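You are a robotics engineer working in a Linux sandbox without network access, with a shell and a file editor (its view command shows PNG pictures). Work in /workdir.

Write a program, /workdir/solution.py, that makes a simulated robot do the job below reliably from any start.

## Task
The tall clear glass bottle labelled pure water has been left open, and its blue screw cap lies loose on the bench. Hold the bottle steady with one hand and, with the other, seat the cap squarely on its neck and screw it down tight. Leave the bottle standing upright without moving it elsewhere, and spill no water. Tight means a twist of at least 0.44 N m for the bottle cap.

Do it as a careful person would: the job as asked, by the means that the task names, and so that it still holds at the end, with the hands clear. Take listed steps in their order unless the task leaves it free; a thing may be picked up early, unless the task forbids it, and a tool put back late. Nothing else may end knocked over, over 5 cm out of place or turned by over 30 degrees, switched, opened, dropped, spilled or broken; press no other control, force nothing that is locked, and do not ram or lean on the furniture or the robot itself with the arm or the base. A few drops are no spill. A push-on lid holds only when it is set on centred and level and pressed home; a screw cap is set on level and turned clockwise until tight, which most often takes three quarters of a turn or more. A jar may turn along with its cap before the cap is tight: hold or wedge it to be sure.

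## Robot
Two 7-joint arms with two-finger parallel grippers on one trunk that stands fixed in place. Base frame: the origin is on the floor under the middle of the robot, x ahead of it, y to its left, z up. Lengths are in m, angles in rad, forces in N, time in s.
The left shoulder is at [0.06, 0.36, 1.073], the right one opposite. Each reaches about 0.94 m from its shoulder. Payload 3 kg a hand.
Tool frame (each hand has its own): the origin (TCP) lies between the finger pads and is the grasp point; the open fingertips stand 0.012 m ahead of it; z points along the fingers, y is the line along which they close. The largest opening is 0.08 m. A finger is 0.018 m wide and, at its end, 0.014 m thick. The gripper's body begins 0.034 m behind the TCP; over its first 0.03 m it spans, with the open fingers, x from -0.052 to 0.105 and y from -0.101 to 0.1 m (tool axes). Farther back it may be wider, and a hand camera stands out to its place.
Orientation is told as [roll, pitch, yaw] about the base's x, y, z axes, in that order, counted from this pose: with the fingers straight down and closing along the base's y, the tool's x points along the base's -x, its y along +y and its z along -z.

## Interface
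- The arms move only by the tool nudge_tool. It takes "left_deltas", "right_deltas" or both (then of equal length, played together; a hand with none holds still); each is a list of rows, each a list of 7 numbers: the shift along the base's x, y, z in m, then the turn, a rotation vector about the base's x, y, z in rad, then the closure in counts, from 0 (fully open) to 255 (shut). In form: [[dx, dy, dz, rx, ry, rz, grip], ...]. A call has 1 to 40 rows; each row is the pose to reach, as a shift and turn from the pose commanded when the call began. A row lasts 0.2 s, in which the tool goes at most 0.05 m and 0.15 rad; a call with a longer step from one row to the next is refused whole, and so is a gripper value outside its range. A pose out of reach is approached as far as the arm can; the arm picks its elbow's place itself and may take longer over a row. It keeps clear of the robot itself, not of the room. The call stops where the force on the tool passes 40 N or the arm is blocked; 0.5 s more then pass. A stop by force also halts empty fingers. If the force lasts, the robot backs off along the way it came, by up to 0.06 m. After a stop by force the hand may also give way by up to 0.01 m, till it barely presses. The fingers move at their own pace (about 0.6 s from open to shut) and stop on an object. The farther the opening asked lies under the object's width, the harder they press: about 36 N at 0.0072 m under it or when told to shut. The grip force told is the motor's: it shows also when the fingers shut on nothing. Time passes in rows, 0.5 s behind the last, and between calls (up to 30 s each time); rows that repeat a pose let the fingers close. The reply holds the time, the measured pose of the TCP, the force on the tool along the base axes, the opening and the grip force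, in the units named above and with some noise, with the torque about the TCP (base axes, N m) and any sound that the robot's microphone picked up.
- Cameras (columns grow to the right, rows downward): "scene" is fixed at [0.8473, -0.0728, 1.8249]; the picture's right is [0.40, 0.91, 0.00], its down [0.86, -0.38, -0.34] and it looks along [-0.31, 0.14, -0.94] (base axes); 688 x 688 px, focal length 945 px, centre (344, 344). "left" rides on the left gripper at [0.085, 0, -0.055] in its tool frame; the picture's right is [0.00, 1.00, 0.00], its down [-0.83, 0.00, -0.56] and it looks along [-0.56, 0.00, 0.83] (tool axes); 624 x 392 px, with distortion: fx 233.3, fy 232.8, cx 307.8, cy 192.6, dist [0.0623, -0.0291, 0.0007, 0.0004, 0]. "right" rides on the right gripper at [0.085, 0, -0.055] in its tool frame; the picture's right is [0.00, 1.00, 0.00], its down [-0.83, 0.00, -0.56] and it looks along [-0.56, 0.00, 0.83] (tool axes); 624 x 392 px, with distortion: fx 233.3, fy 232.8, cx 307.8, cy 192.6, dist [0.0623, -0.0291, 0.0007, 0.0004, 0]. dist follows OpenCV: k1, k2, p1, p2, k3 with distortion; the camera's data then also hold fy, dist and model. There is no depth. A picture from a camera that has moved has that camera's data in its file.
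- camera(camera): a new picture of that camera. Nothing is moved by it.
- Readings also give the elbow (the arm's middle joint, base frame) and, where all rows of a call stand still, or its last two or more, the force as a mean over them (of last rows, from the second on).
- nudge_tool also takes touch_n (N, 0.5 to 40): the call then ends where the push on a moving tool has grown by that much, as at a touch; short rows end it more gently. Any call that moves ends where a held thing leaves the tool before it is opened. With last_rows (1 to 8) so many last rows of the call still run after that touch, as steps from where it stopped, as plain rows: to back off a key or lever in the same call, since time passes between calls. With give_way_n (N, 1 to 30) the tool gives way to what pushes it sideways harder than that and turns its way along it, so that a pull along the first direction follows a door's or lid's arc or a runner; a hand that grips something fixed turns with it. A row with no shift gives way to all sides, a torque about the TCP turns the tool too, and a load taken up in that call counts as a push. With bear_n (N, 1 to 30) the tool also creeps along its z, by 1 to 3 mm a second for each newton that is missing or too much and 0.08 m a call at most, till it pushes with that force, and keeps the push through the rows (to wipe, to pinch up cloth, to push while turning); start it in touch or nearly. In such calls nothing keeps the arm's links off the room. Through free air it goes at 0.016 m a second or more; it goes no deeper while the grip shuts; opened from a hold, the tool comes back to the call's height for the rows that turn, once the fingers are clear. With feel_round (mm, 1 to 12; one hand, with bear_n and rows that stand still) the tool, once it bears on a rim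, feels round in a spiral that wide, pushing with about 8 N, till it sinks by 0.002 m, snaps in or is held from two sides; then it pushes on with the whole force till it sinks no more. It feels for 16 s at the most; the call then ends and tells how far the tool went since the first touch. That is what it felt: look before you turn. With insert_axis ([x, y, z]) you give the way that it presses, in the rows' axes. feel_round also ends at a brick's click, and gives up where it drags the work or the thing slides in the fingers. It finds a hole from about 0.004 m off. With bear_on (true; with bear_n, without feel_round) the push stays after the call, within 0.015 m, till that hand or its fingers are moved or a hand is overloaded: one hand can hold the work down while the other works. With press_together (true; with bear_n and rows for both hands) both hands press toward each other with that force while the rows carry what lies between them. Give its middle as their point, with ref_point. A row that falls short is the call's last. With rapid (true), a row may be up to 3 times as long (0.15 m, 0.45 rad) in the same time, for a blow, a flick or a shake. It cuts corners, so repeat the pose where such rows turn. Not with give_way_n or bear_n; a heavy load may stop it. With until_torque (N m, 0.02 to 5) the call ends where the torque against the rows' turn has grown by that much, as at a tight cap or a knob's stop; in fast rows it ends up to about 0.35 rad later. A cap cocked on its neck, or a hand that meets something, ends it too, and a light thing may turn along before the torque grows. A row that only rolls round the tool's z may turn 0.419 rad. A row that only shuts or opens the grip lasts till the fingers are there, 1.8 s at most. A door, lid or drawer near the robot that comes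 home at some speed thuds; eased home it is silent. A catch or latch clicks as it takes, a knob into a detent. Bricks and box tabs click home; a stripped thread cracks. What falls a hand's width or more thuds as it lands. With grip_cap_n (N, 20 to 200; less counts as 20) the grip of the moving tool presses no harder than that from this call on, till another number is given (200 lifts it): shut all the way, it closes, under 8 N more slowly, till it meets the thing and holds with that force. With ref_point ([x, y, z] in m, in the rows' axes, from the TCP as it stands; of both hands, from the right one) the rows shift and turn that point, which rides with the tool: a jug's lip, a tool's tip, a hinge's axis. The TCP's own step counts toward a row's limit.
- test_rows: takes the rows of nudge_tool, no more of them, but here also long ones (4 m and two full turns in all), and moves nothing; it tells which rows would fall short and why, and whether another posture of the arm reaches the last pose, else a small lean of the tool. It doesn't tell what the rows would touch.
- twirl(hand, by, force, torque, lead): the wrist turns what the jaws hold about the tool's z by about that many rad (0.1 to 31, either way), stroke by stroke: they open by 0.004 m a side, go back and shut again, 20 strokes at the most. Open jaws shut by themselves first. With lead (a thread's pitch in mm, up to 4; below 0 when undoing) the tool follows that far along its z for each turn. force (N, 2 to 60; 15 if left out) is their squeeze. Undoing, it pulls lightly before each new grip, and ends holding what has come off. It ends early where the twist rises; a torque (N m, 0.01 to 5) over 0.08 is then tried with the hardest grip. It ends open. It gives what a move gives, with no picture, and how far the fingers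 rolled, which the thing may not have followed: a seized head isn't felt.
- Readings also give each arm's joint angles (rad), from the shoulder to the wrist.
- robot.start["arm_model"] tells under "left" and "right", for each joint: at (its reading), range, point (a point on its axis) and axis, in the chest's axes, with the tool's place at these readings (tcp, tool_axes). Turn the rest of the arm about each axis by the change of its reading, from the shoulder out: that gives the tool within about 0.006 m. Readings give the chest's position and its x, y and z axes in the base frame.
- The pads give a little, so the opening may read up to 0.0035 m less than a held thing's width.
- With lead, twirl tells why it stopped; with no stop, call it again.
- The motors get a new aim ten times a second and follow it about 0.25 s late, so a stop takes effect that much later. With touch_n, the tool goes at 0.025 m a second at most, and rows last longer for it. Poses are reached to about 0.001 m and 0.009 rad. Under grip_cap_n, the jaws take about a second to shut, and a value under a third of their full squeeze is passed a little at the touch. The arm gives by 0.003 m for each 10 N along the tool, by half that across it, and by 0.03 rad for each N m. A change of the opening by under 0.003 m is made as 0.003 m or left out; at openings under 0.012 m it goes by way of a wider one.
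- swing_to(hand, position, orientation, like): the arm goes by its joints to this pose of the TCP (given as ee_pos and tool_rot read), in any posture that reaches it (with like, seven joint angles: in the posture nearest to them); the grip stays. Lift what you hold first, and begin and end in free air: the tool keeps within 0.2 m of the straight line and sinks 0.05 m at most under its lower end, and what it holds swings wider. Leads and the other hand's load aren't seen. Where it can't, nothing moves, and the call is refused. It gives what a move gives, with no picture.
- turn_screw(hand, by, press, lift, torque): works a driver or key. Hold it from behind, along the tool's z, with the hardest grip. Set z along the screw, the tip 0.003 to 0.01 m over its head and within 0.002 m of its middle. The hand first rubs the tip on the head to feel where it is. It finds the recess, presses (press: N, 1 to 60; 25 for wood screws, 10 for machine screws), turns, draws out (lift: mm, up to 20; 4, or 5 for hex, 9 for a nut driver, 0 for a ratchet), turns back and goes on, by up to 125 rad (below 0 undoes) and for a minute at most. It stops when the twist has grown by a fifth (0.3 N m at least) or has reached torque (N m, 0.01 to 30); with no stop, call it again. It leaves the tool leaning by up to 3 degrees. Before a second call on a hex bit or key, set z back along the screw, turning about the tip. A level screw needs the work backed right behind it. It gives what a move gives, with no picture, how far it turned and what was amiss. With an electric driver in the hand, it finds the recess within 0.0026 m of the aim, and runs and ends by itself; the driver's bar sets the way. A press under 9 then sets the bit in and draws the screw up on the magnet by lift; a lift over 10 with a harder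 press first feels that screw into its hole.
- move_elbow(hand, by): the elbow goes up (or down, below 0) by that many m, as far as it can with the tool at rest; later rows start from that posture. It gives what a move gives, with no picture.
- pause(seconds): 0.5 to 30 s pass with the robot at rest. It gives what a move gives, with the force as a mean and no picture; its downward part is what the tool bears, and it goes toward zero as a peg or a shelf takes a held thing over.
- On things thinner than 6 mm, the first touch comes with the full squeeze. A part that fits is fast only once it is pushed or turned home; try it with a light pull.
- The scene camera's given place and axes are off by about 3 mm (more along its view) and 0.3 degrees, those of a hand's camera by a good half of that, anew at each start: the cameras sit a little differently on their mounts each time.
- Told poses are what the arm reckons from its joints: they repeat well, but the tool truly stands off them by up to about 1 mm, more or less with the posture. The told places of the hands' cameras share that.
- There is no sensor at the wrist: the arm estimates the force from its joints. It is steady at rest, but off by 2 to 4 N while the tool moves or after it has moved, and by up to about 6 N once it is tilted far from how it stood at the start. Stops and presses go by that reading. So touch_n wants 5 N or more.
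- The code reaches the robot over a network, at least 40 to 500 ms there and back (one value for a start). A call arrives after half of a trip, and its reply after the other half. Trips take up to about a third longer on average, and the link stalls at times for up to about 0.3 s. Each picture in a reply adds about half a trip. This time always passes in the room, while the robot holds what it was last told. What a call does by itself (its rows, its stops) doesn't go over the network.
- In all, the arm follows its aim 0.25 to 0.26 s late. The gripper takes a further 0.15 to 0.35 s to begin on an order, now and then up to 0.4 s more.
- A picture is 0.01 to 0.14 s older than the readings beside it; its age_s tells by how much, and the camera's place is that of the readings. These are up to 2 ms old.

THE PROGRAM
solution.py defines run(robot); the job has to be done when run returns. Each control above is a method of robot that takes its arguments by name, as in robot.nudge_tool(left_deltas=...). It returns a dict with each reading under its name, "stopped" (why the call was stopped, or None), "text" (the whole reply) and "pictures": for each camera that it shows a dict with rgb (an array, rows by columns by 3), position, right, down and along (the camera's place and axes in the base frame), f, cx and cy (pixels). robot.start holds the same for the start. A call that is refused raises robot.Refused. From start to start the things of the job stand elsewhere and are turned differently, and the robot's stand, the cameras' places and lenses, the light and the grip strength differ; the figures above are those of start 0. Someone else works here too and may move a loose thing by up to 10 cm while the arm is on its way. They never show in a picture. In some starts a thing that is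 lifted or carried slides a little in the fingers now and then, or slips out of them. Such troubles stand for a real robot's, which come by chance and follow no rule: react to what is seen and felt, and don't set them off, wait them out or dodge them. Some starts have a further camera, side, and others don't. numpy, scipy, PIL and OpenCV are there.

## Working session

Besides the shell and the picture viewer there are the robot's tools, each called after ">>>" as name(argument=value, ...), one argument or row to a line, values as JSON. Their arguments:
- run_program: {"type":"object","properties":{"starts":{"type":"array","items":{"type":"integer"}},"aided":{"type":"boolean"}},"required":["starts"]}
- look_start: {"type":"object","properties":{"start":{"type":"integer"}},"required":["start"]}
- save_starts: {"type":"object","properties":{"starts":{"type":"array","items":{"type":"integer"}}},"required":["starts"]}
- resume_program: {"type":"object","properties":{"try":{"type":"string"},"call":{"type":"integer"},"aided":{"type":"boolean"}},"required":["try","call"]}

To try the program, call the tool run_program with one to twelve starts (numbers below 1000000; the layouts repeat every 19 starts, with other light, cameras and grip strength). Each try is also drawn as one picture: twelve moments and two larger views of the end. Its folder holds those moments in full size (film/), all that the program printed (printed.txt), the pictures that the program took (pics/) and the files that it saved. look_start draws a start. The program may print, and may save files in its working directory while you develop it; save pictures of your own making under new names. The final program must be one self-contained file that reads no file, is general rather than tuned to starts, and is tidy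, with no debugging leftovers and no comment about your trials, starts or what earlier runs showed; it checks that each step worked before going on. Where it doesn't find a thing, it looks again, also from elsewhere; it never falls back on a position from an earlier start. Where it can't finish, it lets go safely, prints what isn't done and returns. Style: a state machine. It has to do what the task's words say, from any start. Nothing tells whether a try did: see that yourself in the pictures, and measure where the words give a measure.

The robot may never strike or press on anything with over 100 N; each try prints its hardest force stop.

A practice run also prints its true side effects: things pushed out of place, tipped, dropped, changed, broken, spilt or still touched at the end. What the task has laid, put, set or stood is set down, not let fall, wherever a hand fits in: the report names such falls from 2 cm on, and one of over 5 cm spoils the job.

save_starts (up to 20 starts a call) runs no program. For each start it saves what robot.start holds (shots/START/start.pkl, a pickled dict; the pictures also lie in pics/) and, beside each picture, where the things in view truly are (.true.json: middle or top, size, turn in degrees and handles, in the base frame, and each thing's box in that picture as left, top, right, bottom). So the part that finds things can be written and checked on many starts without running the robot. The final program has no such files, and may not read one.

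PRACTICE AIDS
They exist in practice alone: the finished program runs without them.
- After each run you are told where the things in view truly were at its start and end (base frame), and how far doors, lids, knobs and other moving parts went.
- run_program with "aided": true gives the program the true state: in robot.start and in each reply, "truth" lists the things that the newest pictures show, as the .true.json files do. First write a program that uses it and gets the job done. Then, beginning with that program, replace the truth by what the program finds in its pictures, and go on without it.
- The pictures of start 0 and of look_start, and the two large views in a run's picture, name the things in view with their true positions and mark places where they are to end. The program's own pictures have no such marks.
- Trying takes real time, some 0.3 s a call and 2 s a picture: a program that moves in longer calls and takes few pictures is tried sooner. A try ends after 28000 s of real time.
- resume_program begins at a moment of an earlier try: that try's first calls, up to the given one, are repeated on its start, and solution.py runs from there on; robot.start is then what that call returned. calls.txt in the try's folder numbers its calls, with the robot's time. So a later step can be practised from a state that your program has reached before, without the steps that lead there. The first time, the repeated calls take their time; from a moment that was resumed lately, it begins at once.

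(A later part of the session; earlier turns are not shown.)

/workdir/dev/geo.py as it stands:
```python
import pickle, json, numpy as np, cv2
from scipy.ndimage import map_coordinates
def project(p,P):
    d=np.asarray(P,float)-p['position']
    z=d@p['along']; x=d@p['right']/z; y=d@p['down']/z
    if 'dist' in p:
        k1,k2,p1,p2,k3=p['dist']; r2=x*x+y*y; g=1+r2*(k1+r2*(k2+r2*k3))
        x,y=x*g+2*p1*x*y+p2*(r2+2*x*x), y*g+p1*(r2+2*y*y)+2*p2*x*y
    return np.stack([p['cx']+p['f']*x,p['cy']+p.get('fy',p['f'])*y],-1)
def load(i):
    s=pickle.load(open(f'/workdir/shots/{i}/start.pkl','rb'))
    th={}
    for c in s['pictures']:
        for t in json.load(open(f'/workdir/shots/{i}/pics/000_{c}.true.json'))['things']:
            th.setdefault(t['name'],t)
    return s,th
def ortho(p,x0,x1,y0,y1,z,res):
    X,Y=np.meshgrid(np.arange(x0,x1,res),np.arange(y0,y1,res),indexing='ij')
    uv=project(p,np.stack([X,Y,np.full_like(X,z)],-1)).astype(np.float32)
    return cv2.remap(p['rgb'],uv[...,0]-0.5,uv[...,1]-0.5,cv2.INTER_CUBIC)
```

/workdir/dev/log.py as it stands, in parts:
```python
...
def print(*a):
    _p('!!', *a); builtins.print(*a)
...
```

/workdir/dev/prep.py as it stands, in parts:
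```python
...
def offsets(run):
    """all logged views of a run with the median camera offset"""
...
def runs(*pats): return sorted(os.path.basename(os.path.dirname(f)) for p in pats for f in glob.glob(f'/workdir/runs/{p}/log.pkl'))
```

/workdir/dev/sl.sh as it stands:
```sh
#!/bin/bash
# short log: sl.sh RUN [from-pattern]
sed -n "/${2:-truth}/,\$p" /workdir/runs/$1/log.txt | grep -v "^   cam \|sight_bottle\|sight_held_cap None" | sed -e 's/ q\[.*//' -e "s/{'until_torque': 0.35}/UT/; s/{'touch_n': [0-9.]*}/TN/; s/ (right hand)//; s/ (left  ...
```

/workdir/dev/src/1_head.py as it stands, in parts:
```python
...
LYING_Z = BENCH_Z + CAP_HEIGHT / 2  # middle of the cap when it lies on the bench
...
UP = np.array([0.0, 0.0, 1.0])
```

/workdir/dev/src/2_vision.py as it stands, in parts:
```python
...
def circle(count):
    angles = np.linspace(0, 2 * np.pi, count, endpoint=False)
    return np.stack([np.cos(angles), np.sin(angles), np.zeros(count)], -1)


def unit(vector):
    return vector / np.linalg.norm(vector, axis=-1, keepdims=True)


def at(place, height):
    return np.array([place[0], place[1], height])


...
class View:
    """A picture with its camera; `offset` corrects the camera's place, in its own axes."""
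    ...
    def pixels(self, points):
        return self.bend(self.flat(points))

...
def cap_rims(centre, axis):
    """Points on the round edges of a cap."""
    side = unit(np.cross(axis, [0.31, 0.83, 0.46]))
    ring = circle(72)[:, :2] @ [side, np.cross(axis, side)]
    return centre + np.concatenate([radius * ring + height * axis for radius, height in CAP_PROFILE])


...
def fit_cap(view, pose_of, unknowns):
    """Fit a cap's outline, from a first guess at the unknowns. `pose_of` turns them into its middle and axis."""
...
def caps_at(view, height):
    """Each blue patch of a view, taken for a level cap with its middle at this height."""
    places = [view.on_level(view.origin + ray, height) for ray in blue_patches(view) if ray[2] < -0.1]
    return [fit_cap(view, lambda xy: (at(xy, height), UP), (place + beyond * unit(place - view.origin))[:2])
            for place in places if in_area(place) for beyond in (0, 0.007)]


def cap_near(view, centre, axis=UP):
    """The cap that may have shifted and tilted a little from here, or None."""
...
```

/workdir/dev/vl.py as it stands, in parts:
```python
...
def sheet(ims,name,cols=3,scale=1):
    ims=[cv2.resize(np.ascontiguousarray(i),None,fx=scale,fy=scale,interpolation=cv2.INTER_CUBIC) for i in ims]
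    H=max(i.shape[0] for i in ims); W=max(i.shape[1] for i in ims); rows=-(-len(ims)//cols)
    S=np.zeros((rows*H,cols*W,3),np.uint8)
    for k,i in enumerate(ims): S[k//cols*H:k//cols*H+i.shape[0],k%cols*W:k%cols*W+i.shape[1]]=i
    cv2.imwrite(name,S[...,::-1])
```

```bash
cd /workdir/dev; ./sl.sh 017_start11 | cut -c1-210 | head -130
```

```text
truth {'pure water bottle': [0.667,-0.178,0.946],'bottle cap': [0.74,0.1,0.872]}
== do_survey
 search [ 0.668 -0.178] 2.71
 find_bottle [ 0.668 -0.178 0.937]
 find_cap [0.7386 0.1016 0.8725]
 4.2 l n11 p[0.4802,0.3598,1.2425] r[-0.003,-0.002,0.0] F[0.1,0.7,0.1] Mz -0.05/-0.15 w0.08 tle[0.667,-0.178,0.946]y177t0 
 6.2 r n7 p[0.4796,-0.36,1.2426] r[0.0,-0.002,0.001] F[1.6,-0.4,-0.5] Mz 0.08/0.03 w0.08 tle[0.667,-0.178,0.946]y177t0 
 7.3 l n1 p[0.4802,0.3597,1.2425] r[-0.002,-0.002,0.0] F[0.6,0.4,-0.4] Mz 0.04/0.08 w0.071 tle[0.667,-0.178,0.946]y177t0 
 10.9 l n15 p[0.6942,0.1183,1.0865] r[0.002,-0.22,-0.361] F[-0.2,0.5,-0.5] Mz 0.12/0.07 w0.071 tle[0.667,-0.178,0.946]y177t0 cap[0.74,0.1,0.872]y-90t0 
 search [ 0.668 -0.18 ] 2.48
 find_bottle [ 0.668 -0.18 0.937]
 find_cap [0.7387 0.1029 0.8725]
 sight_cap [0.7407 0.0995 0.8725]
 14.8 l n7 p[0.7408,0.0997,0.9224] r[0.004,-0.22,-0.361] F[-0.8,1.1,-0.2] Mz 0.17/0.1 w0.071 tle[0.667,-0.178,0.946]y177t0 cap[0.74,0.1,0.872]y-90t0 
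 sight_cap [0.7405 0.0996 0.8725]
 18.9 l n16 TN p[0.7408,0.0996,0.8776] r[0.004,-0.22,-0.361] F[-0.6,0.9,-0.3] Mz 0.03/0.1 w0.071 tle[0.667,-0.178,0.946]y177t0 cap[0.74,0.1,0.872]y-90t0 
 20.5 l n1 p[0.7408,0.0997,0.8776] r[0.004,-0.22,-0.361] F[-0.5,0.8,-0.5] Mz 0.04/0.1 w0.0525 tle[0.667,-0.178,0.946]y177t0 cap[0.74,0.1,0.873]y-90t0 
 21.7 l n3 p[0.7404,0.0997,0.9228] r[0.004,-0.22,-0.361] F[0.5,1.3,-0.2] Mz 0.06/-0.11 w0.0525 tle[0.667,-0.178,0.946]y177t0 cap[0.74,0.1,0.918]y-90t0 
 23.6 l n7 p[0.7406,0.0996,1.0872] r[0.002,-0.22,-0.361] F[-0.4,0.1,-0.7] Mz 0.01/0.1 w0.0525 tle[0.667,-0.178,0.946]y177t0 cap[0.74,0.1,1.082]y-90t0 
 26.0 l n9 p[0.6682,-0.0983,1.0869] r[0.0,-0.225,-0.728] F[-0.3,-0.1,0.6] Mz 0.18/-0.06 w0.0525 tle[0.667,-0.178,0.946]y177t0 cap[0.668,-0.098,1.082]y-111t0 
== do_plan
== do_turn_over
 capfit (([ 0.6672,-0.0975, 1.0824]),([0.,0.]),1.0)
 load [ 1.4 -0. 4.9] 12.9 -> [ 2.3 -0. 4.1] 12.9
 28.0 r n1 p[0.4799,-0.3598,1.2426] r[0.0,0.0,0.001] F[2.3,-0.9,0.3] Mz -0.01/0.18 w0.071 tle[0.667,-0.178,0.946]y177t0 cap[0.668,-0.097,1.082]y-111t1 
 29.2 l n3 p[0.6679,-0.0977,1.1614] r[-0.002,-0.223,-0.726] F[0.0,0.9,-1.8] Mz 0.08/0.02 w0.0525 tle[0.667,-0.178,0.946]y177t0 cap[0.668,-0.097,1.157]y-111t0 
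 36.0 l n31 p[0.7406,0.0046,1.1605] r[-0.012,1.344,1.56] F[-0.7,0.4,-1.4] Mz 0.25/0.14 w0.0525 tle[0.667,-0.178,0.946]y177t0 cap[0.741,0.001,1.161]y0t90 
 capfit (([ 0.7414,-0.0007, 1.1634]),([-0.4,57.3]),1.0)
 load [ 2.3 -0. 4.1] 12.9 -> [ 4. -0. 4.5] 12.9
 41.2 r n19 p[0.7401,-0.1258,1.1635] r[1.573,0.002,-0.227] F[0.6,7.7,-1.8] Mz -0.11/0.22 w0.071 tle[0.667,-0.178,0.946]y177t0 cap[0.741,0.001,1.161]y0t89 
 42.3 r n3 p[0.7406,-0.0456,1.1638] r[1.573,0.002,-0.227] F[2.3,6.7,-1.4] Mz -0.08/0.29 w0.071 tle[0.667,-0.178,0.946]y177t0 cap[0.741,0.001,1.161]y0t89 
 45.7 r n14 TN p[0.7407,-0.0061,1.1634] r[1.573,0.002,-0.229] F[2.3,5.7,-2.0] Mz 0.38/0.25 w0.071 tle[0.667,-0.178,0.946]y177t0 cap[0.741,0.001,1.161]y0t89 
 47.5 r n1 p[0.7405,-0.0058,1.1624] r[1.571,0.002,-0.229] F[2.1,6.5,-2.1] Mz 0.22/0.22 w0.0522 tle[0.667,-0.178,0.946]y177t0 cap[0.741,0.0,1.163]y0t90 
 49.1 l n1 p[0.7405,0.0043,1.1603] r[-0.014,1.345,1.557] F[1.2,0.2,-1.3] Mz 0.13/0.11 w0.0704 tle[0.667,-0.178,0.946]y177t0 cap[0.741,0.0,1.164]y0t90 
 50.6 l n5 p[0.7408,0.0437,1.1691] r[-0.014,1.345,1.559] F[0.7,-0.7,-1.8] Mz 0.16/0.11 w0.0704 tle[0.667,-0.178,0.946]y177t0 cap[0.741,0.001,1.164]y0t90 
 52.2 l n5 p[0.74,0.102,1.2328] r[-0.014,1.345,1.559] F[0.9,0.6,-0.7] Mz 0.2/0.09 w0.0704 tle[0.667,-0.178,0.946]y177t0 cap[0.741,0.001,1.164]y0t90 
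 53.4 l n3 p[0.7408,0.1018,1.1916] r[-0.016,1.347,1.555] F[0.4,-0.2,-1.3] Mz 0.15/0.07 w0.0704 tle[0.667,-0.178,0.946]y177t0 cap[0.741,0.0,1.164]y0t90 
 56.0 l swing0 p[0.4801,0.3602,1.2424] r[0.0,-0.004,0.002] F[-0.2,-0.4,0.8] Mz 0.06/0.09 w0.0704 tle[0.667,-0.178,0.946]y177t0 cap[0.741,0.001,1.164]y0t90 
 60.4 r n19 p[0.6679,-0.2577,1.1631] r[0.0,-0.222,0.291] F[3.4,2.2,0.8] Mz 0.06/0.02 w0.0522 tle[0.667,-0.178,0.946]y177t0 cap[0.668,-0.258,1.157]y-4t179 
== do_plan
== do_relay
 65.8 r n15 p[0.7298,0.0924,1.0872] r[-0.002,-0.223,0.393] F[1.7,0.1,1.5] Mz 0.0/0.08 w0.0522 tle[0.667,-0.178,0.946]y177t0 cap[0.73,0.092,1.081]y2t179 
 67.8 r n7 p[0.7406,0.1,0.9229] r[-0.002,-0.223,0.393] F[2.3,0.2,0.6] Mz 0.24/0.08 w0.0522 tle[0.667,-0.178,0.946]y177t0 cap[0.741,0.1,0.917]y2t180 
 capfit (([0.7401,0.0993,0.9174]),([1.6,0.2]),0.88)
 load [1.1 0. 5. ] 12.9 -> [ 1.9 -0. 5.2] 12.9
 72.6 r n19 TN p[0.7408,0.0998,0.8785] r[-0.003,-0.227,0.391] F[2.2,0.5,1.2] Mz 0.25/0.06 w0.0522 tle[0.667,-0.178,0.946]y177t0 cap[0.741,0.1,0.873]y2t180 ['st 18: touch']
 73.8 r n5 TN p[0.7409,0.0999,0.8784] r[-0.005,-0.23,0.391] F[2.4,0.1,1.4] Mz 0.14/0.05 w0.0522 tle[0.667,-0.178,0.946]y177t0 cap[0.741,0.1,0.873]y2t180 ['st 3: touch']
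 74.8 r n1 p[0.741,0.1,0.878] r[-0.002,-0.221,0.389] F[2.8,0.4,1.5] Mz 0.14/0.04 w0.0701 tle[0.667,-0.178,0.946]y177t0 cap[0.742,0.1,0.872]y2t180 
 75.9 r n3 p[0.7407,0.1,0.9127] r[-0.002,-0.221,0.389] F[1.1,0.5,-0.2] Mz 0.04/0.05 w0.0701 tle[0.667,-0.178,0.946]y177t0 cap[0.742,0.1,0.872]y2t180 
 77.9 r n7 p[0.7304,0.0926,1.0872] r[-0.002,-0.224,0.389] F[2.0,1.0,-0.8] Mz 0.16/0.04 w0.0701 tle[0.667,-0.178,0.946]y177t0 cap[0.742,0.1,0.872]y2t180 
 82.7 r n21 p[0.4795,-0.3599,1.2427] r[0.009,0.005,0.002] F[2.0,0.8,0.5] Mz 0.02/0.05 w0.0701 tle[0.667,-0.178,0.946]y177t0 
== do_survey
 search [ 0.668 -0.178] 2.52
 find_bottle [ 0.668 -0.178 0.937]
 find_cap [0.7435 0.0987 0.8725]
== do_plan
 plan [ 0.668 -0.178 0.937] [0.7435 0.0987 0.8725] capper left hold az 42 True pick -21 lean 13
== do_hold
 85.3 r n1 p[0.4799,-0.3597,1.2426] r[0.009,0.005,0.002] F[2.1,0.8,0.7] Mz 0.01/0.05 w0.08 tle[0.667,-0.178,0.946]y177t0 
 89.1 r swing0 p[0.5869,-0.2518,1.1918] r[0.222,1.569,-2.175] F[2.8,5.4,-0.2] Mz -0.23/0.05 w0.08 tle[0.667,-0.178,0.946]y177t0 
 search [ 0.67 -0.18] 2.63
 find_bottle [ 0.67 -0.18 0.937]
 find_cap [0.7438 0.1002 0.8725]
 92.0 r n5 p[0.587,-0.2527,1.0924] r[-2.855,1.567,1.021] F[3.3,6.4,-0.7] Mz -0.26/0.02 w0.08 tle[0.667,-0.178,0.946]y177t0 cap[0.742,0.1,0.872]y2t180 
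 search [ 0.669 -0.179] 0.87
 water [ 0.6687 -0.179 0.9381] 0.96
 94.0 r n5 p[0.6168,-0.2266,0.9955] r[-2.871,1.567,1.007] F[1.6,4.7,-0.8] Mz -0.32/0.07 w0.08 tle[0.667,-0.178,0.946]y177t0 cap[0.742,0.1,0.872]y2t180 
 search [ 0.6697 -0.178 ] 0.88
 water [ 0.6683 -0.1789 0.9377] 0.98
 95.5 r n3 p[0.6316,-0.2132,0.9241] r[-2.724,1.567,1.154] F[2.7,4.4,0.5] Mz -0.07/0.11 w0.08 tle[0.667,-0.178,0.946]y177t0 cap[0.742,0.1,0.872]y2t180 
 search [ 0.6673 -0.1779] 0.84
 water [ 0.6674 -0.1785 0.9377] 1.0
 99.2 r n14 TN p[0.6603,-0.1853,0.9249] r[-2.602,1.569,1.276] F[1.2,4.0,-1.0] Mz -0.25/0.09 w0.08 tle[0.667,-0.178,0.946]y177t0 cap[0.742,0.1,0.872]y2t180 
 100.8 r n1 p[0.66,-0.185,0.9249] r[-2.939,1.571,0.941] F[1.3,3.8,-0.9] Mz -0.41/0.08 w0.0746 tle[0.667,-0.178,0.946]y177t0 cap[0.742,0.1,0.872]y2t180 
 search [ 0.6674 -0.1785] 0.75
 water [ 0.6674 -0.1782 0.937 ] 1.0
== do_pick
 101.9 l n1 p[0.4799,0.36,1.2428] r[0.002,-0.002,0.004] F[-0.6,0.0,0.5] Mz 0.09/-0.42 w0.0704 tle[0.667,-0.178,0.946]y177t0 cap[0.742,0.1,0.872]y2t180 
 105.5 l n15 p[0.6982,0.1151,1.0873] r[-0.002,-0.222,-0.36] F[0.1,0.6,0.8] Mz 0.18/-0.39 w0.0704 tle[0.667,-0.179,0.946]y177t0 cap[0.742,0.1,0.872]y2t180 
 sight_cap [0.7431 0.0996 0.8725]
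 107.8 l n7 p[0.7427,0.0989,0.9236] r[-0.002,-0.223,-0.361] F[0.1,-0.3,0.2] Mz 0.18/-0.25 w0.0704 tle[0.667,-0.179,0.946]y177t0 cap[0.742,0.1,0.872]y2t180 
 sight_cap None
!! PICK: the cap isn't where it was
== do_recover
 108.9 l n1 p[0.7426,0.0994,0.9236] r[0.0,-0.223,-0.361] F[0.1,-0.2,-0.1] Mz 0.2/-0.2 w0.0704 tle[0.667,-0.179,0.946]y177t0 cap[0.742,0.1,0.872]y2t180 
 110.0 l n3 p[0.7423,0.0998,0.9582] r[0.0,-0.223,-0.361] F[0.2,0.1,-1.1] Mz -0.02/-0.19 w0.0704 tle[0.667,-0.179,0.946]y177t0 cap[0.742,0.1,0.872]y2t180 
 111.2 r n1 p[0.6598,-0.1852,0.9248] r[-2.945,1.571,0.933] F[1.6,3.8,-0.8] Mz -0.2/0.01 w0.08 tle[0.667,-0.179,0.946]y177t0 cap[0.742,0.1,0.872]y2t180 
 112.7 r n5 p[0.6302,-0.2124,0.9254] r[-3.089,1.571,0.789] F[2.4,5.6,-1.5] Mz -0.45/0.06 w0.08 tle[0.667,-0.179,0.946]y177t0 cap[0.742,0.1,0.872]y2t180 
 113.9 r n3 p[0.5859,-0.2536,0.9748] r[-2.115,1.571,1.761] F[2.7,5.3,-1.2] Mz -0.42/0.08 w0.08 tle[0.667,-0.179,0.946]y177t0 cap[0.742,0.1,0.872]y2t180 
 115.4 l n5 p[0.7425,0.0996,1.0879] r[-0.002,-0.223,-0.361] F[-0.5,0.4,-0.2] Mz 0.11/-0.24 w0.0704 tle[0.667,-0.179,0.946]y177t0 cap[0.742,0.1,0.872]y2t180 
 119.4 l n17 p[0.4798,0.3596,1.2432] r[0.0,0.002,-0.002] F[0.0,-0.3,-0.3] Mz 0.02/-0.39 w0.0704 tle[0.667,-0.179,0.946]y177t0 cap[0.742,0.1,0.872]y2t180 
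 121.8 r n9 p[0.5865,-0.2532,1.1925] r[-2.64,1.571,1.237] F[3.4,4.2,-1.8] Mz -0.17/0.06 w0.08 tle[0.667,-0.179,0.946]y177t0 
 125.2 r swing0 p[0.4804,-0.3602,1.2428] r[0.002,0.0,0.0] F[1.6,0.8,0.6] Mz 0.1/0.03 w0.08 tle[0.667,-0.179,0.946]y177t0 
== do_survey
 search [ 0.67 -0.18] 2.62
 find_bottle [ 0.67 -0.18 0.937]
 find_cap [0.7422 0.1037 0.8725]
== do_plan
 plan [ 0.67 -0.18 0.937] [0.7422 0.1037 0.8725] capper left hold az 42 True pick -21 lean 15
== do_hold
 127.5 r n1 p[0.4804,-0.3598,1.2428] r[0.002,0.0,0.0] F[1.3,0.6,0.8] Mz 0.12/0.03 w0.08 tle[0.667,-0.179,0.946]y177t0 
 131.0 r swing0 p[0.5882,-0.2542,1.1919] r[-0.934,1.569,2.946] F[2.9,4.7,-0.6] Mz -0.07/0.06 w0.08 tle[0.667,-0.179,0.946]y177t0 
 search [ 0.67 -0.18] 2.72
 find_bottle [ 0.67 -0.18 0.937]
 find_cap [0.7449 0.0982 0.8725]
 133.8 r n5 p[0.5888,-0.2535,1.0921] r[0.304,1.571,-2.096] F[2.7,4.6,0.7] Mz -0.33/0.09 w0.08 tle[0.667,-0.179,0.946]y177t0 cap[0.742,0.1,0.872]y2t180 
 search [ 0.667 -0.179] 0.87
 water [ 0.6674 -0.1791 0.9374] 0.96
 135.7 r n5 p[0.6157,-0.2257,0.9946] r[0.209,1.571,-2.192] F[3.1,5.1,-0.1] Mz -0.3/0.04 w0.08 tle[0.667,-0.179,0.946]y177t0 cap[0.742,0.1,0.872]y2t180 
 search [ 0.6684 -0.1781] 0.88
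 water [ 0.6674 -0.179 0.9372] 1.0
 137.1 r n3 p[0.6307,-0.2125,0.9251] r[0.824,1.571,-1.581] F[3.2,4.5,-1.1] Mz -0.13/0.02 w0.08 tle[0.667,-0.179,0.946]y177t0 cap[0.742,0.1,0.872]y2t180 
 search [ 0.6684 -0.178 ] 0.86
 water [ 0.6671 -0.1788 0.9374] 1.0
 140.8 r n14 TN p[0.6602,-0.1851,0.9253] r[-0.127,1.571,-2.529] F[2.6,4.8,-1.3] Mz -0.21/0.06 w0.08 tle[0.667,-0.179,0.946]y177t0 cap[0.742,0.1,0.872]y2t180 
 142.4 r n1 p[0.6602,-0.1852,0.9254] r[-0.145,1.571,-2.548] F[2.6,4.7,-1.3] Mz -0.22/0.08 w0.0746 tle[0.667,-0.179,0.946]y177t0 cap[0.742,0.1,0.872]y2t180 
 search [ 0.6671 -0.1788] 0.75
 water [ 0.6672 -0.1786 0.9369] 1.0
== do_pick
 143.5 l n1 p[0.4798,0.3595,1.2435] r[0.0,0.002,-0.002] F[0.0,1.4,-0.4] Mz 0.09/-0.22 w0.0704 tle[0.667,-0.179,0.946]y177t0 cap[0.742,0.1,0.872]y2t180 
 147.0 l n15 p[0.6877,0.1233,1.088] r[0.002,-0.265,-0.356] F[-1.3,1.1,-0.2] Mz 0.18/-0.19 w0.0704 tle[0.667,-0.179,0.946]y177t0 cap[0.742,0.1,0.872]y2t180 
 sight_cap [0.7435 0.0996 0.8725]
 149.3 l n7 p[0.7435,0.0993,0.9235] r[0.003,-0.265,-0.356] F[-1.5,0.6,0.3] Mz 0.18/-0.35 w0.0704 tle[0.667,-0.179,0.946]y177t0 cap[0.742,0.1,0.872]y2t180 
 sight_cap None
!! PICK: the cap isn't where it was
== do_recover
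 150.4 l n1 p[0.7433,0.0992,0.9236] r[0.003,-0.265,-0.356] F[-1.5,0.5,0.3] Mz 0.18/-0.3 w0.0704 tle[0.667,-0.179,0.946]y177t0 cap[0.742,0.1,0.872]y2t180 
 151.6 l n3 p[0.7428,0.0992,0.9588] r[0.003,-0.265,-0.356] F[0.1,0.1,-0.2] Mz 0.1/-0.27 w0.0704 tle[0.667,-0.179,0.946]y177t0 cap[0.742,0.1,0.872]y2t180 
 152.5 r n1 p[0.6601,-0.1853,0.9254] r[-0.159,1.571,-2.56] F[2.8,5.0,-1.0] Mz -0.3/0.1 w0.08 tle[0.667,-0.179,0.946]y177t0 cap[0.742,0.1,0.872]y2t180 
 154.1 r n5 p[0.6308,-0.2126,0.9252] r[-0.157,1.571,-2.56] F[2.9,5.3,-1.6] Mz -0.24/0.07 w0.08 tle[0.667,-0.179,0.946]y177t0 cap[0.742,0.1,0.872]y2t180 
```

View /workdir/runs/017_start11/film.png

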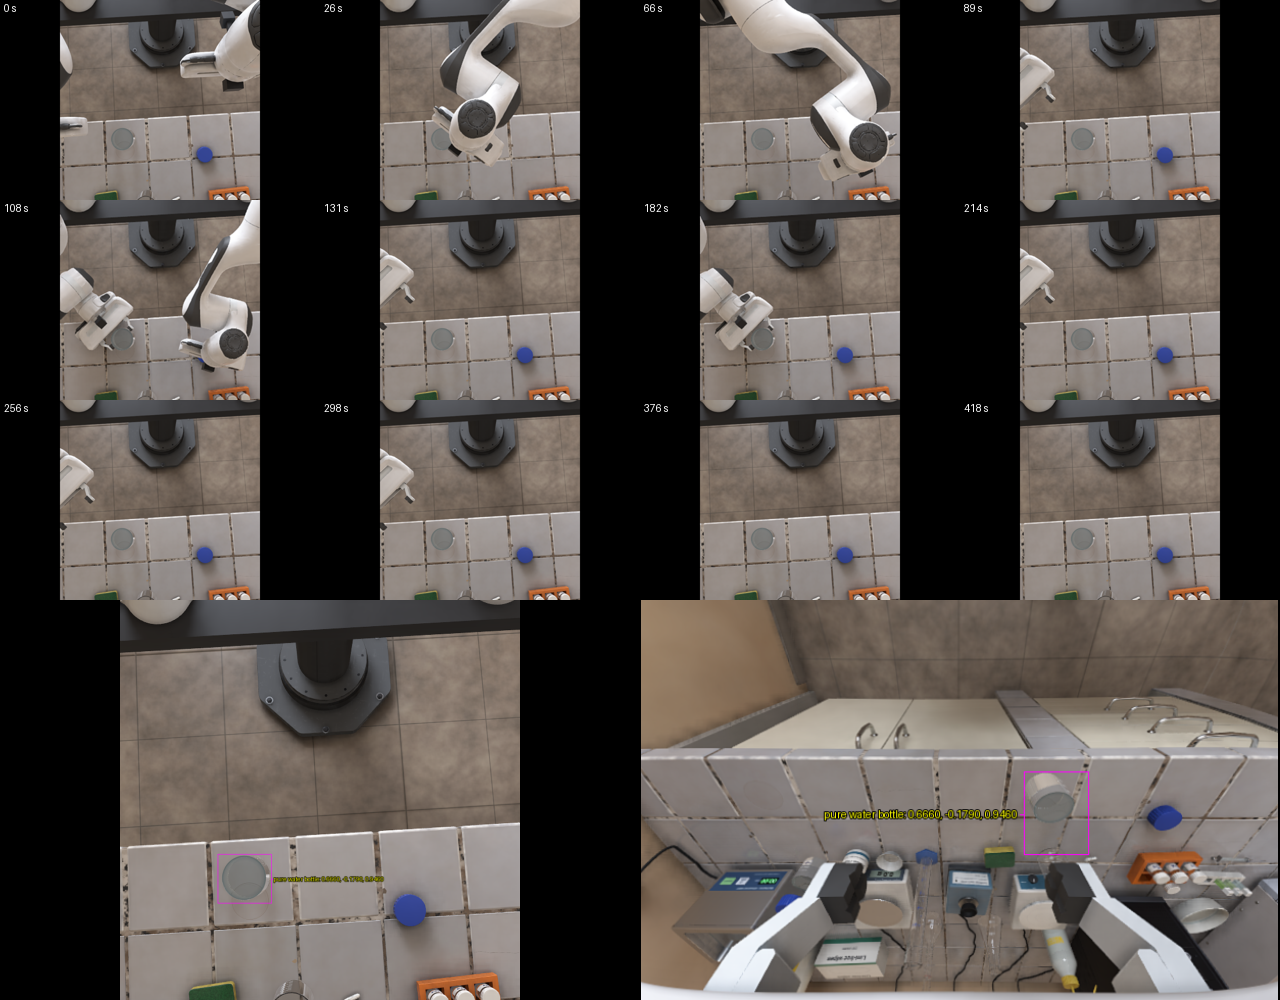

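```bash
cd /workdir/dev; cat vl.py prep.py; cat t16.py | head -40
```

```text
import pickle,glob
exec(''.join(open(f'/workdir/dev/src/{f}.py').read() for f in('1_head','2_vision','3_planning')))
np.set_printoptions(precision=4,suppress=True,linewidth=220)
def logs(run):
    L=pickle.load(open(f'/workdir/runs/{run}/log.pkl','rb'))
    for e in L:
        e['pic']['rgb']=cv2.imdecode(e['png'],1)
        h=e['cam']
        if h in('left','right'):
            e['pose']=Pose(np.array(e['read'][h+'_ee_pos']),Rotation.from_euler('xyz',e['read'][h+'_tool_rot']).as_matrix()@DOWNWARD); e['w']=e['read'][h+'_grip_width']
    return L
def sheet(ims,name,cols=3,scale=1):
    ims=[cv2.resize(np.ascontiguousarray(i),None,fx=scale,fy=scale,interpolation=cv2.INTER_CUBIC) for i in ims]
    H=max(i.shape[0] for i in ims); W=max(i.shape[1] for i in ims); rows=-(-len(ims)//cols)
    S=np.zeros((rows*H,cols*W,3),np.uint8)
    for k,i in enumerate(ims): S[k//cols*H:k//cols*H+i.shape[0],k%cols*W:k%cols*W+i.shape[1]]=i
    cv2.imwrite(name,S[...,::-1])
exec(open('vl.py').read())
import os,sys
from geo import load
def offsets(run):
    """all logged views of a run with the median camera offset"""
    f=f'/workdir/runs/{run}/off.pkl'; L=logs(run)
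    if not os.path.exists(f):
        O={'left':[],'right':[]}
        for e in L:
            if e['cam'] in O:
                o=camera_offset(e['pic'],*e['pose'],e['w'])
                if o is not None: O[e['cam']].append(o)
        pickle.dump({h:np.median(O[h],0) if O[h] else np.zeros(3) for h in O},open(f,'wb'))
    O=pickle.load(open(f,'rb'))
    for e in L: e['off']=O.get(e['cam'],np.zeros(3)); e['run']=run
    return L
def runs(*pats): return sorted(os.path.basename(os.path.dirname(f)) for p in pats for f in glob.glob(f'/workdir/runs/{p}/log.pkl'))
exec(open('prep.py').read())
from multiprocessing import Pool
def one(i):
    S,T=load(i); tb=np.array(T['pure water bottle']['centre']); V={}
    for n,p in S['pictures'].items():
        off=camera_offset(p,np.array(S[n+'_ee_pos']),Rotation.from_euler('xyz',S[n+'_tool_rot']).as_matrix()@DOWNWARD,S[n+'_grip_width']) if n in('left','right') else None
        V[n]=View(p,np.zeros(3) if off is None else off)
    place,score=search_water(V.values(),SEARCH_AREA)
    c,seen=max((fit_water(V[h],place) for h in('left','right')),key=lambda f:f[1])
    return [i,score,level_distance(place,tb)*1e3,level_distance(c,tb)*1e3,seen,(c[2]-WATER_Z)*1e3]
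with Pool(2) as P: R=np.array(P.map(one,range(79)))
print('score',np.sort(R[:,1])[:8].round(2),'place err',np.percentile(R[:,2],[50,90,100]).round(1),'fit err',np.percentile(R[:,3],[50,90,100]).round(1))
print(R[np.argsort(-R[:,3])[:8]].round(2)); print(R[np.argsort(-R[:,2])[:5]].round(2))
```

```bash
cd /workdir/dev; nproc; cat > t18.py <<'E'
exec(open('prep.py').read())
import sys
def both(view,c):
    out=[]
    for s in (1,-1):
        out.append(max((fit_cap(view, lambda xy: (at(xy, LYING_Z), s*UP), c[:2]+b*unit(c-view.origin)[:2]) for b in (0,0.002)),key=lambda k:k.seen))
    return out
for run in runs(*sys.argv[1:]):
    L=offsets(run); res={}
    for e in L:
        t=e['truth'].get('bottle cap')
        if not t or e['cam'] not in('left','right'): continue
        c=np.array(t['centre'])
        if c[2]>0.875: continue
        v=View(e['pic'],e['off']); d=np.linalg.norm(v.origin-c)
        if d>0.3: continue
        u,dn=both(v,at(c,LYING_Z))
        res.setdefault((t['tilt']>90),[]).append('%.2f:%.2f/%.2f'%(d,u.seen,dn.seen))
    print(run,{k:' '.join(v[:8]) for k,v in res.items()})
E
python t18.py '017*' '015*' '014*' '013*'
```

```text
2
013_start0 {False: '0.29:1.00/1.00 0.29:1.00/1.00 0.14:1.00/1.00'}
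013_start15 {False: '0.12:0.98/0.71', True: '0.29:1.00/1.00 0.29:1.00/1.00 0.13:0.85/0.71 0.29:1.00/1.00 0.29:1.00/1.00 0.14:0.90/1.00 0.29:1.00/1.00 0.29:1.00/1.00'}
013_start5 {False: '0.29:1.00/1.00 0.29:1.00/1.00 0.14:1.00/0.81'}
013_start7 {False: '0.28:1.00/1.00 0.28:1.00/1.00 0.13:1.00/0.89'}
014_start16 {False: '0.30:1.00/1.00 0.30:1.00/1.00 0.12:1.00/0.75 0.30:1.00/1.00 0.30:1.00/1.00 0.12:1.00/0.85', True: '0.30:0.99/1.00 0.30:1.00/1.00 0.12:0.92/0.69'}
014_start8 {False: '0.29:1.00/1.00 0.29:1.00/1.00 0.13:1.00/0.68'}
015_start10 {False: '0.28:1.00/1.00 0.13:1.00/0.78'}
015_start11 {False: '0.29:1.00/1.00 0.13:0.83/0.66'}
015_start12 {False: '0.29:1.00/1.00 0.29:1.00/1.00 0.13:1.00/0.85'}
015_start14 {False: '0.29:1.00/1.00 0.12:1.00/0.75'}
015_start17 {False: '0.30:1.00/1.00 0.12:0.96/0.64'}
015_start18 {False: '0.29:1.00/1.00 0.29:1.00/1.00 0.13:1.00/0.97'}
015_start19 {False: '0.28:1.00/1.00 0.28:1.00/1.00 0.14:0.98/0.97'}
015_start20 {False: '0.29:1.00/1.00 0.29:1.00/1.00 0.14:1.00/0.85'}
015_start21 {False: '0.28:1.00/1.00 0.28:1.00/1.00 0.14:1.00/0.72'}
015_start22 {False: '0.29:1.00/1.00 0.29:1.00/1.00 0.14:1.00/0.98'}
015_start8 {False: '0.29:1.00/1.00 0.13:1.00/0.75'}
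015_start9 {False: '0.29:0.99/1.00 0.29:1.00/1.00 0.12:1.00/0.65'}
017_start11 {False: '0.29:1.00/1.00 0.29:1.00/1.00 0.13:0.60/0.57', True: '0.29:0.98/0.99 0.13:0.51/0.48 0.30:0.97/0.98 0.13:0.49/0.53 0.29:0.98/0.98 0.13:0.49/0.48 0.29:0.98/1.00 0.13:0.48/0.45'}
017_start8 {False: '0.29:1.00/1.00 0.29:1.00/1.00 0.13:1.00/0.76 0.29:1.00/1.00 0.29:1.00/1.00 0.13:0.98/0.72', True: '0.29:1.00/1.00 0.29:0.98/1.00 0.13:0.74/0.52'}
```

```bash
cd /workdir/dev; cat > t19.py <<'E'
exec(open('prep.py').read())
import sys
ims=[]
for run in runs(*sys.argv[1:]):
    L=offsets(run); n=0
    for e in L:
        t=e['truth'].get('bottle cap')
        if not t or e['cam'] not in('left','right'): continue
        c=np.array(t['centre'])
        if c[2]>0.875: continue
        v=View(e['pic'],e['off']); d=np.linalg.norm(v.origin-c)
        if d>0.2 or n>=2: continue
        n+=1
        best=max(caps_at(v,LYING_Z),key=lambda k:k.seen)
        k=cap_near(v,best.centre); k2=cap_near(v,best.centre,-UP)
        f=lambda k: k and (((k.centre-at(c,LYING_Z))*1e3).round(1),np.degrees(k.axis[:2]).round(1),round(k.seen,2))
        print(run,t['tilt'],(e['off']*1e3).round(1),f(best),f(k),f(k2))
        im=cv2.resize(e['pic']['rgb'],None,fx=4,fy=4,interpolation=cv2.INTER_CUBIC)
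        P=(v.pixels(cap_rims(best.centre,best.axis))+0.5)*4-0.5
        for p in P: cv2.circle(im,tuple(int(round(x)) for x in p),1,(255,255,0),-1)
        m=P.mean(0).astype(int); ims.append(im[max(m[1]-290,0):m[1]+290,m[0]-290:m[0]+290])
sheet(ims[:6],'a.png',3)
E
python t19.py '017_start11' '015_start11' '017_start8' '013_start15' '014_start16' '015_start17'
```

```text
013_start15 0 [ 1.   1.1 -0.1] (array([-0.5, -0.3,  0. ]), array([0., 0.]), np.float64(0.98)) (array([-0.6, -0.4,  0.2]), array([ 0.1, -0.3]), np.float64(1.0)) (array([-0.9, -0.5,  0.8]), array([0.9, 0.8]), np.float64(0.99))
013_start15 180 [ 1.   1.1 -0.1] (array([0.6, 1.1, 0. ]), array([0., 0.]), np.float64(0.84)) (array([0.1, 0.6, 0.9]), array([1.2, 0.6]), np.float64(0.98)) (array([-0. ,  0.6,  1.2]), array([0.2, 0.3]), np.float64(1.0))
014_start16 0 [-1.2 -1.9  1.5] (array([-0.8, -0.1,  0. ]), array([0., 0.]), np.float64(1.0)) (array([-0.6, -0. , -0.2]), array([ 0.1, -0.1]), np.float64(1.0)) (array([-0.8, -0.2,  0.5]), array([1. , 0.5]), np.float64(0.98))
014_start16 180 [-1.2 -1.9  1.5] (array([0.4, 0.1, 0. ]), array([0., 0.]), np.float64(0.92)) (array([-0.2, -0.2,  0.6]), array([1. , 0.7]), np.float64(0.96)) (array([-0.1, -0.2,  1. ]), array([ 0.4, -0. ]), np.float64(1.0))
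015_start11 0 [ 0.5 -1.3 -3.6] (array([ 0.7, -0.4,  0. ]), array([0., 0.]), np.float64(0.83)) (array([ 0. , -0.1,  1. ]), array([-0.3, -0.3]), np.float64(1.0)) (array([-0.2, -0.1,  1.4]), array([ 1.4, -0. ]), np.float64(1.0))
015_start17 0 [-1.7 -0.3  0.8] (array([ 0.1, -1. ,  0. ]), array([0., 0.]), np.float64(0.96)) (array([-0.4, -0.8,  0.6]), array([ 0.1, -0.7]), np.float64(1.0)) (array([-0.4, -0.8,  0.9]), array([1.4, 0.2]), np.float64(1.0))
017_start11 0 [ 0.5 -1.3 -3.7] (array([ 0.9, -0.4,  0. ]), array([0., 0.]), np.float64(0.65)) (array([-0. , -0. ,  1.6]), array([-0.4, -0.6]), np.float64(1.0)) (array([-0.2,  0.1,  2. ]), array([ 1.5, -0.1]), np.float64(0.99))
017_start11 180 [ 0.5 -1.3 -3.7] (array([ 1. , -0.3,  0. ]), array([0., 0.]), np.float64(0.51)) (array([-0.5,  0.4,  2.2]), array([ 0.9, -0.8]), np.float64(0.94)) (array([-0.5,  0.4,  2.4]), array([ 0.6, -0.2]), np.float64(1.0))
017_start8 0 [0.7 0.2 0.4] (array([-0.7,  0.2,  0. ]), array([0., 0.]), np.float64(1.0)) (array([-1. ,  0.3,  0.4]), array([-0.1, -0.3]), np.float64(1.0)) (array([-1.1,  0.3,  0.6]), array([ 1.4, -0.5]), np.float64(1.0))
017_start8 180 [0.7 0.2 0.4] (array([0.6, 0.1, 0. ]), array([0., 0.]), np.float64(0.74)) (array([-0.5,  0.7,  1.5]), array([ 1.1, -1.2]), np.float64(0.97)) (array([-0.5,  0.7,  1.8]), array([0.1, 0. ]), np.float64(1.0))
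```

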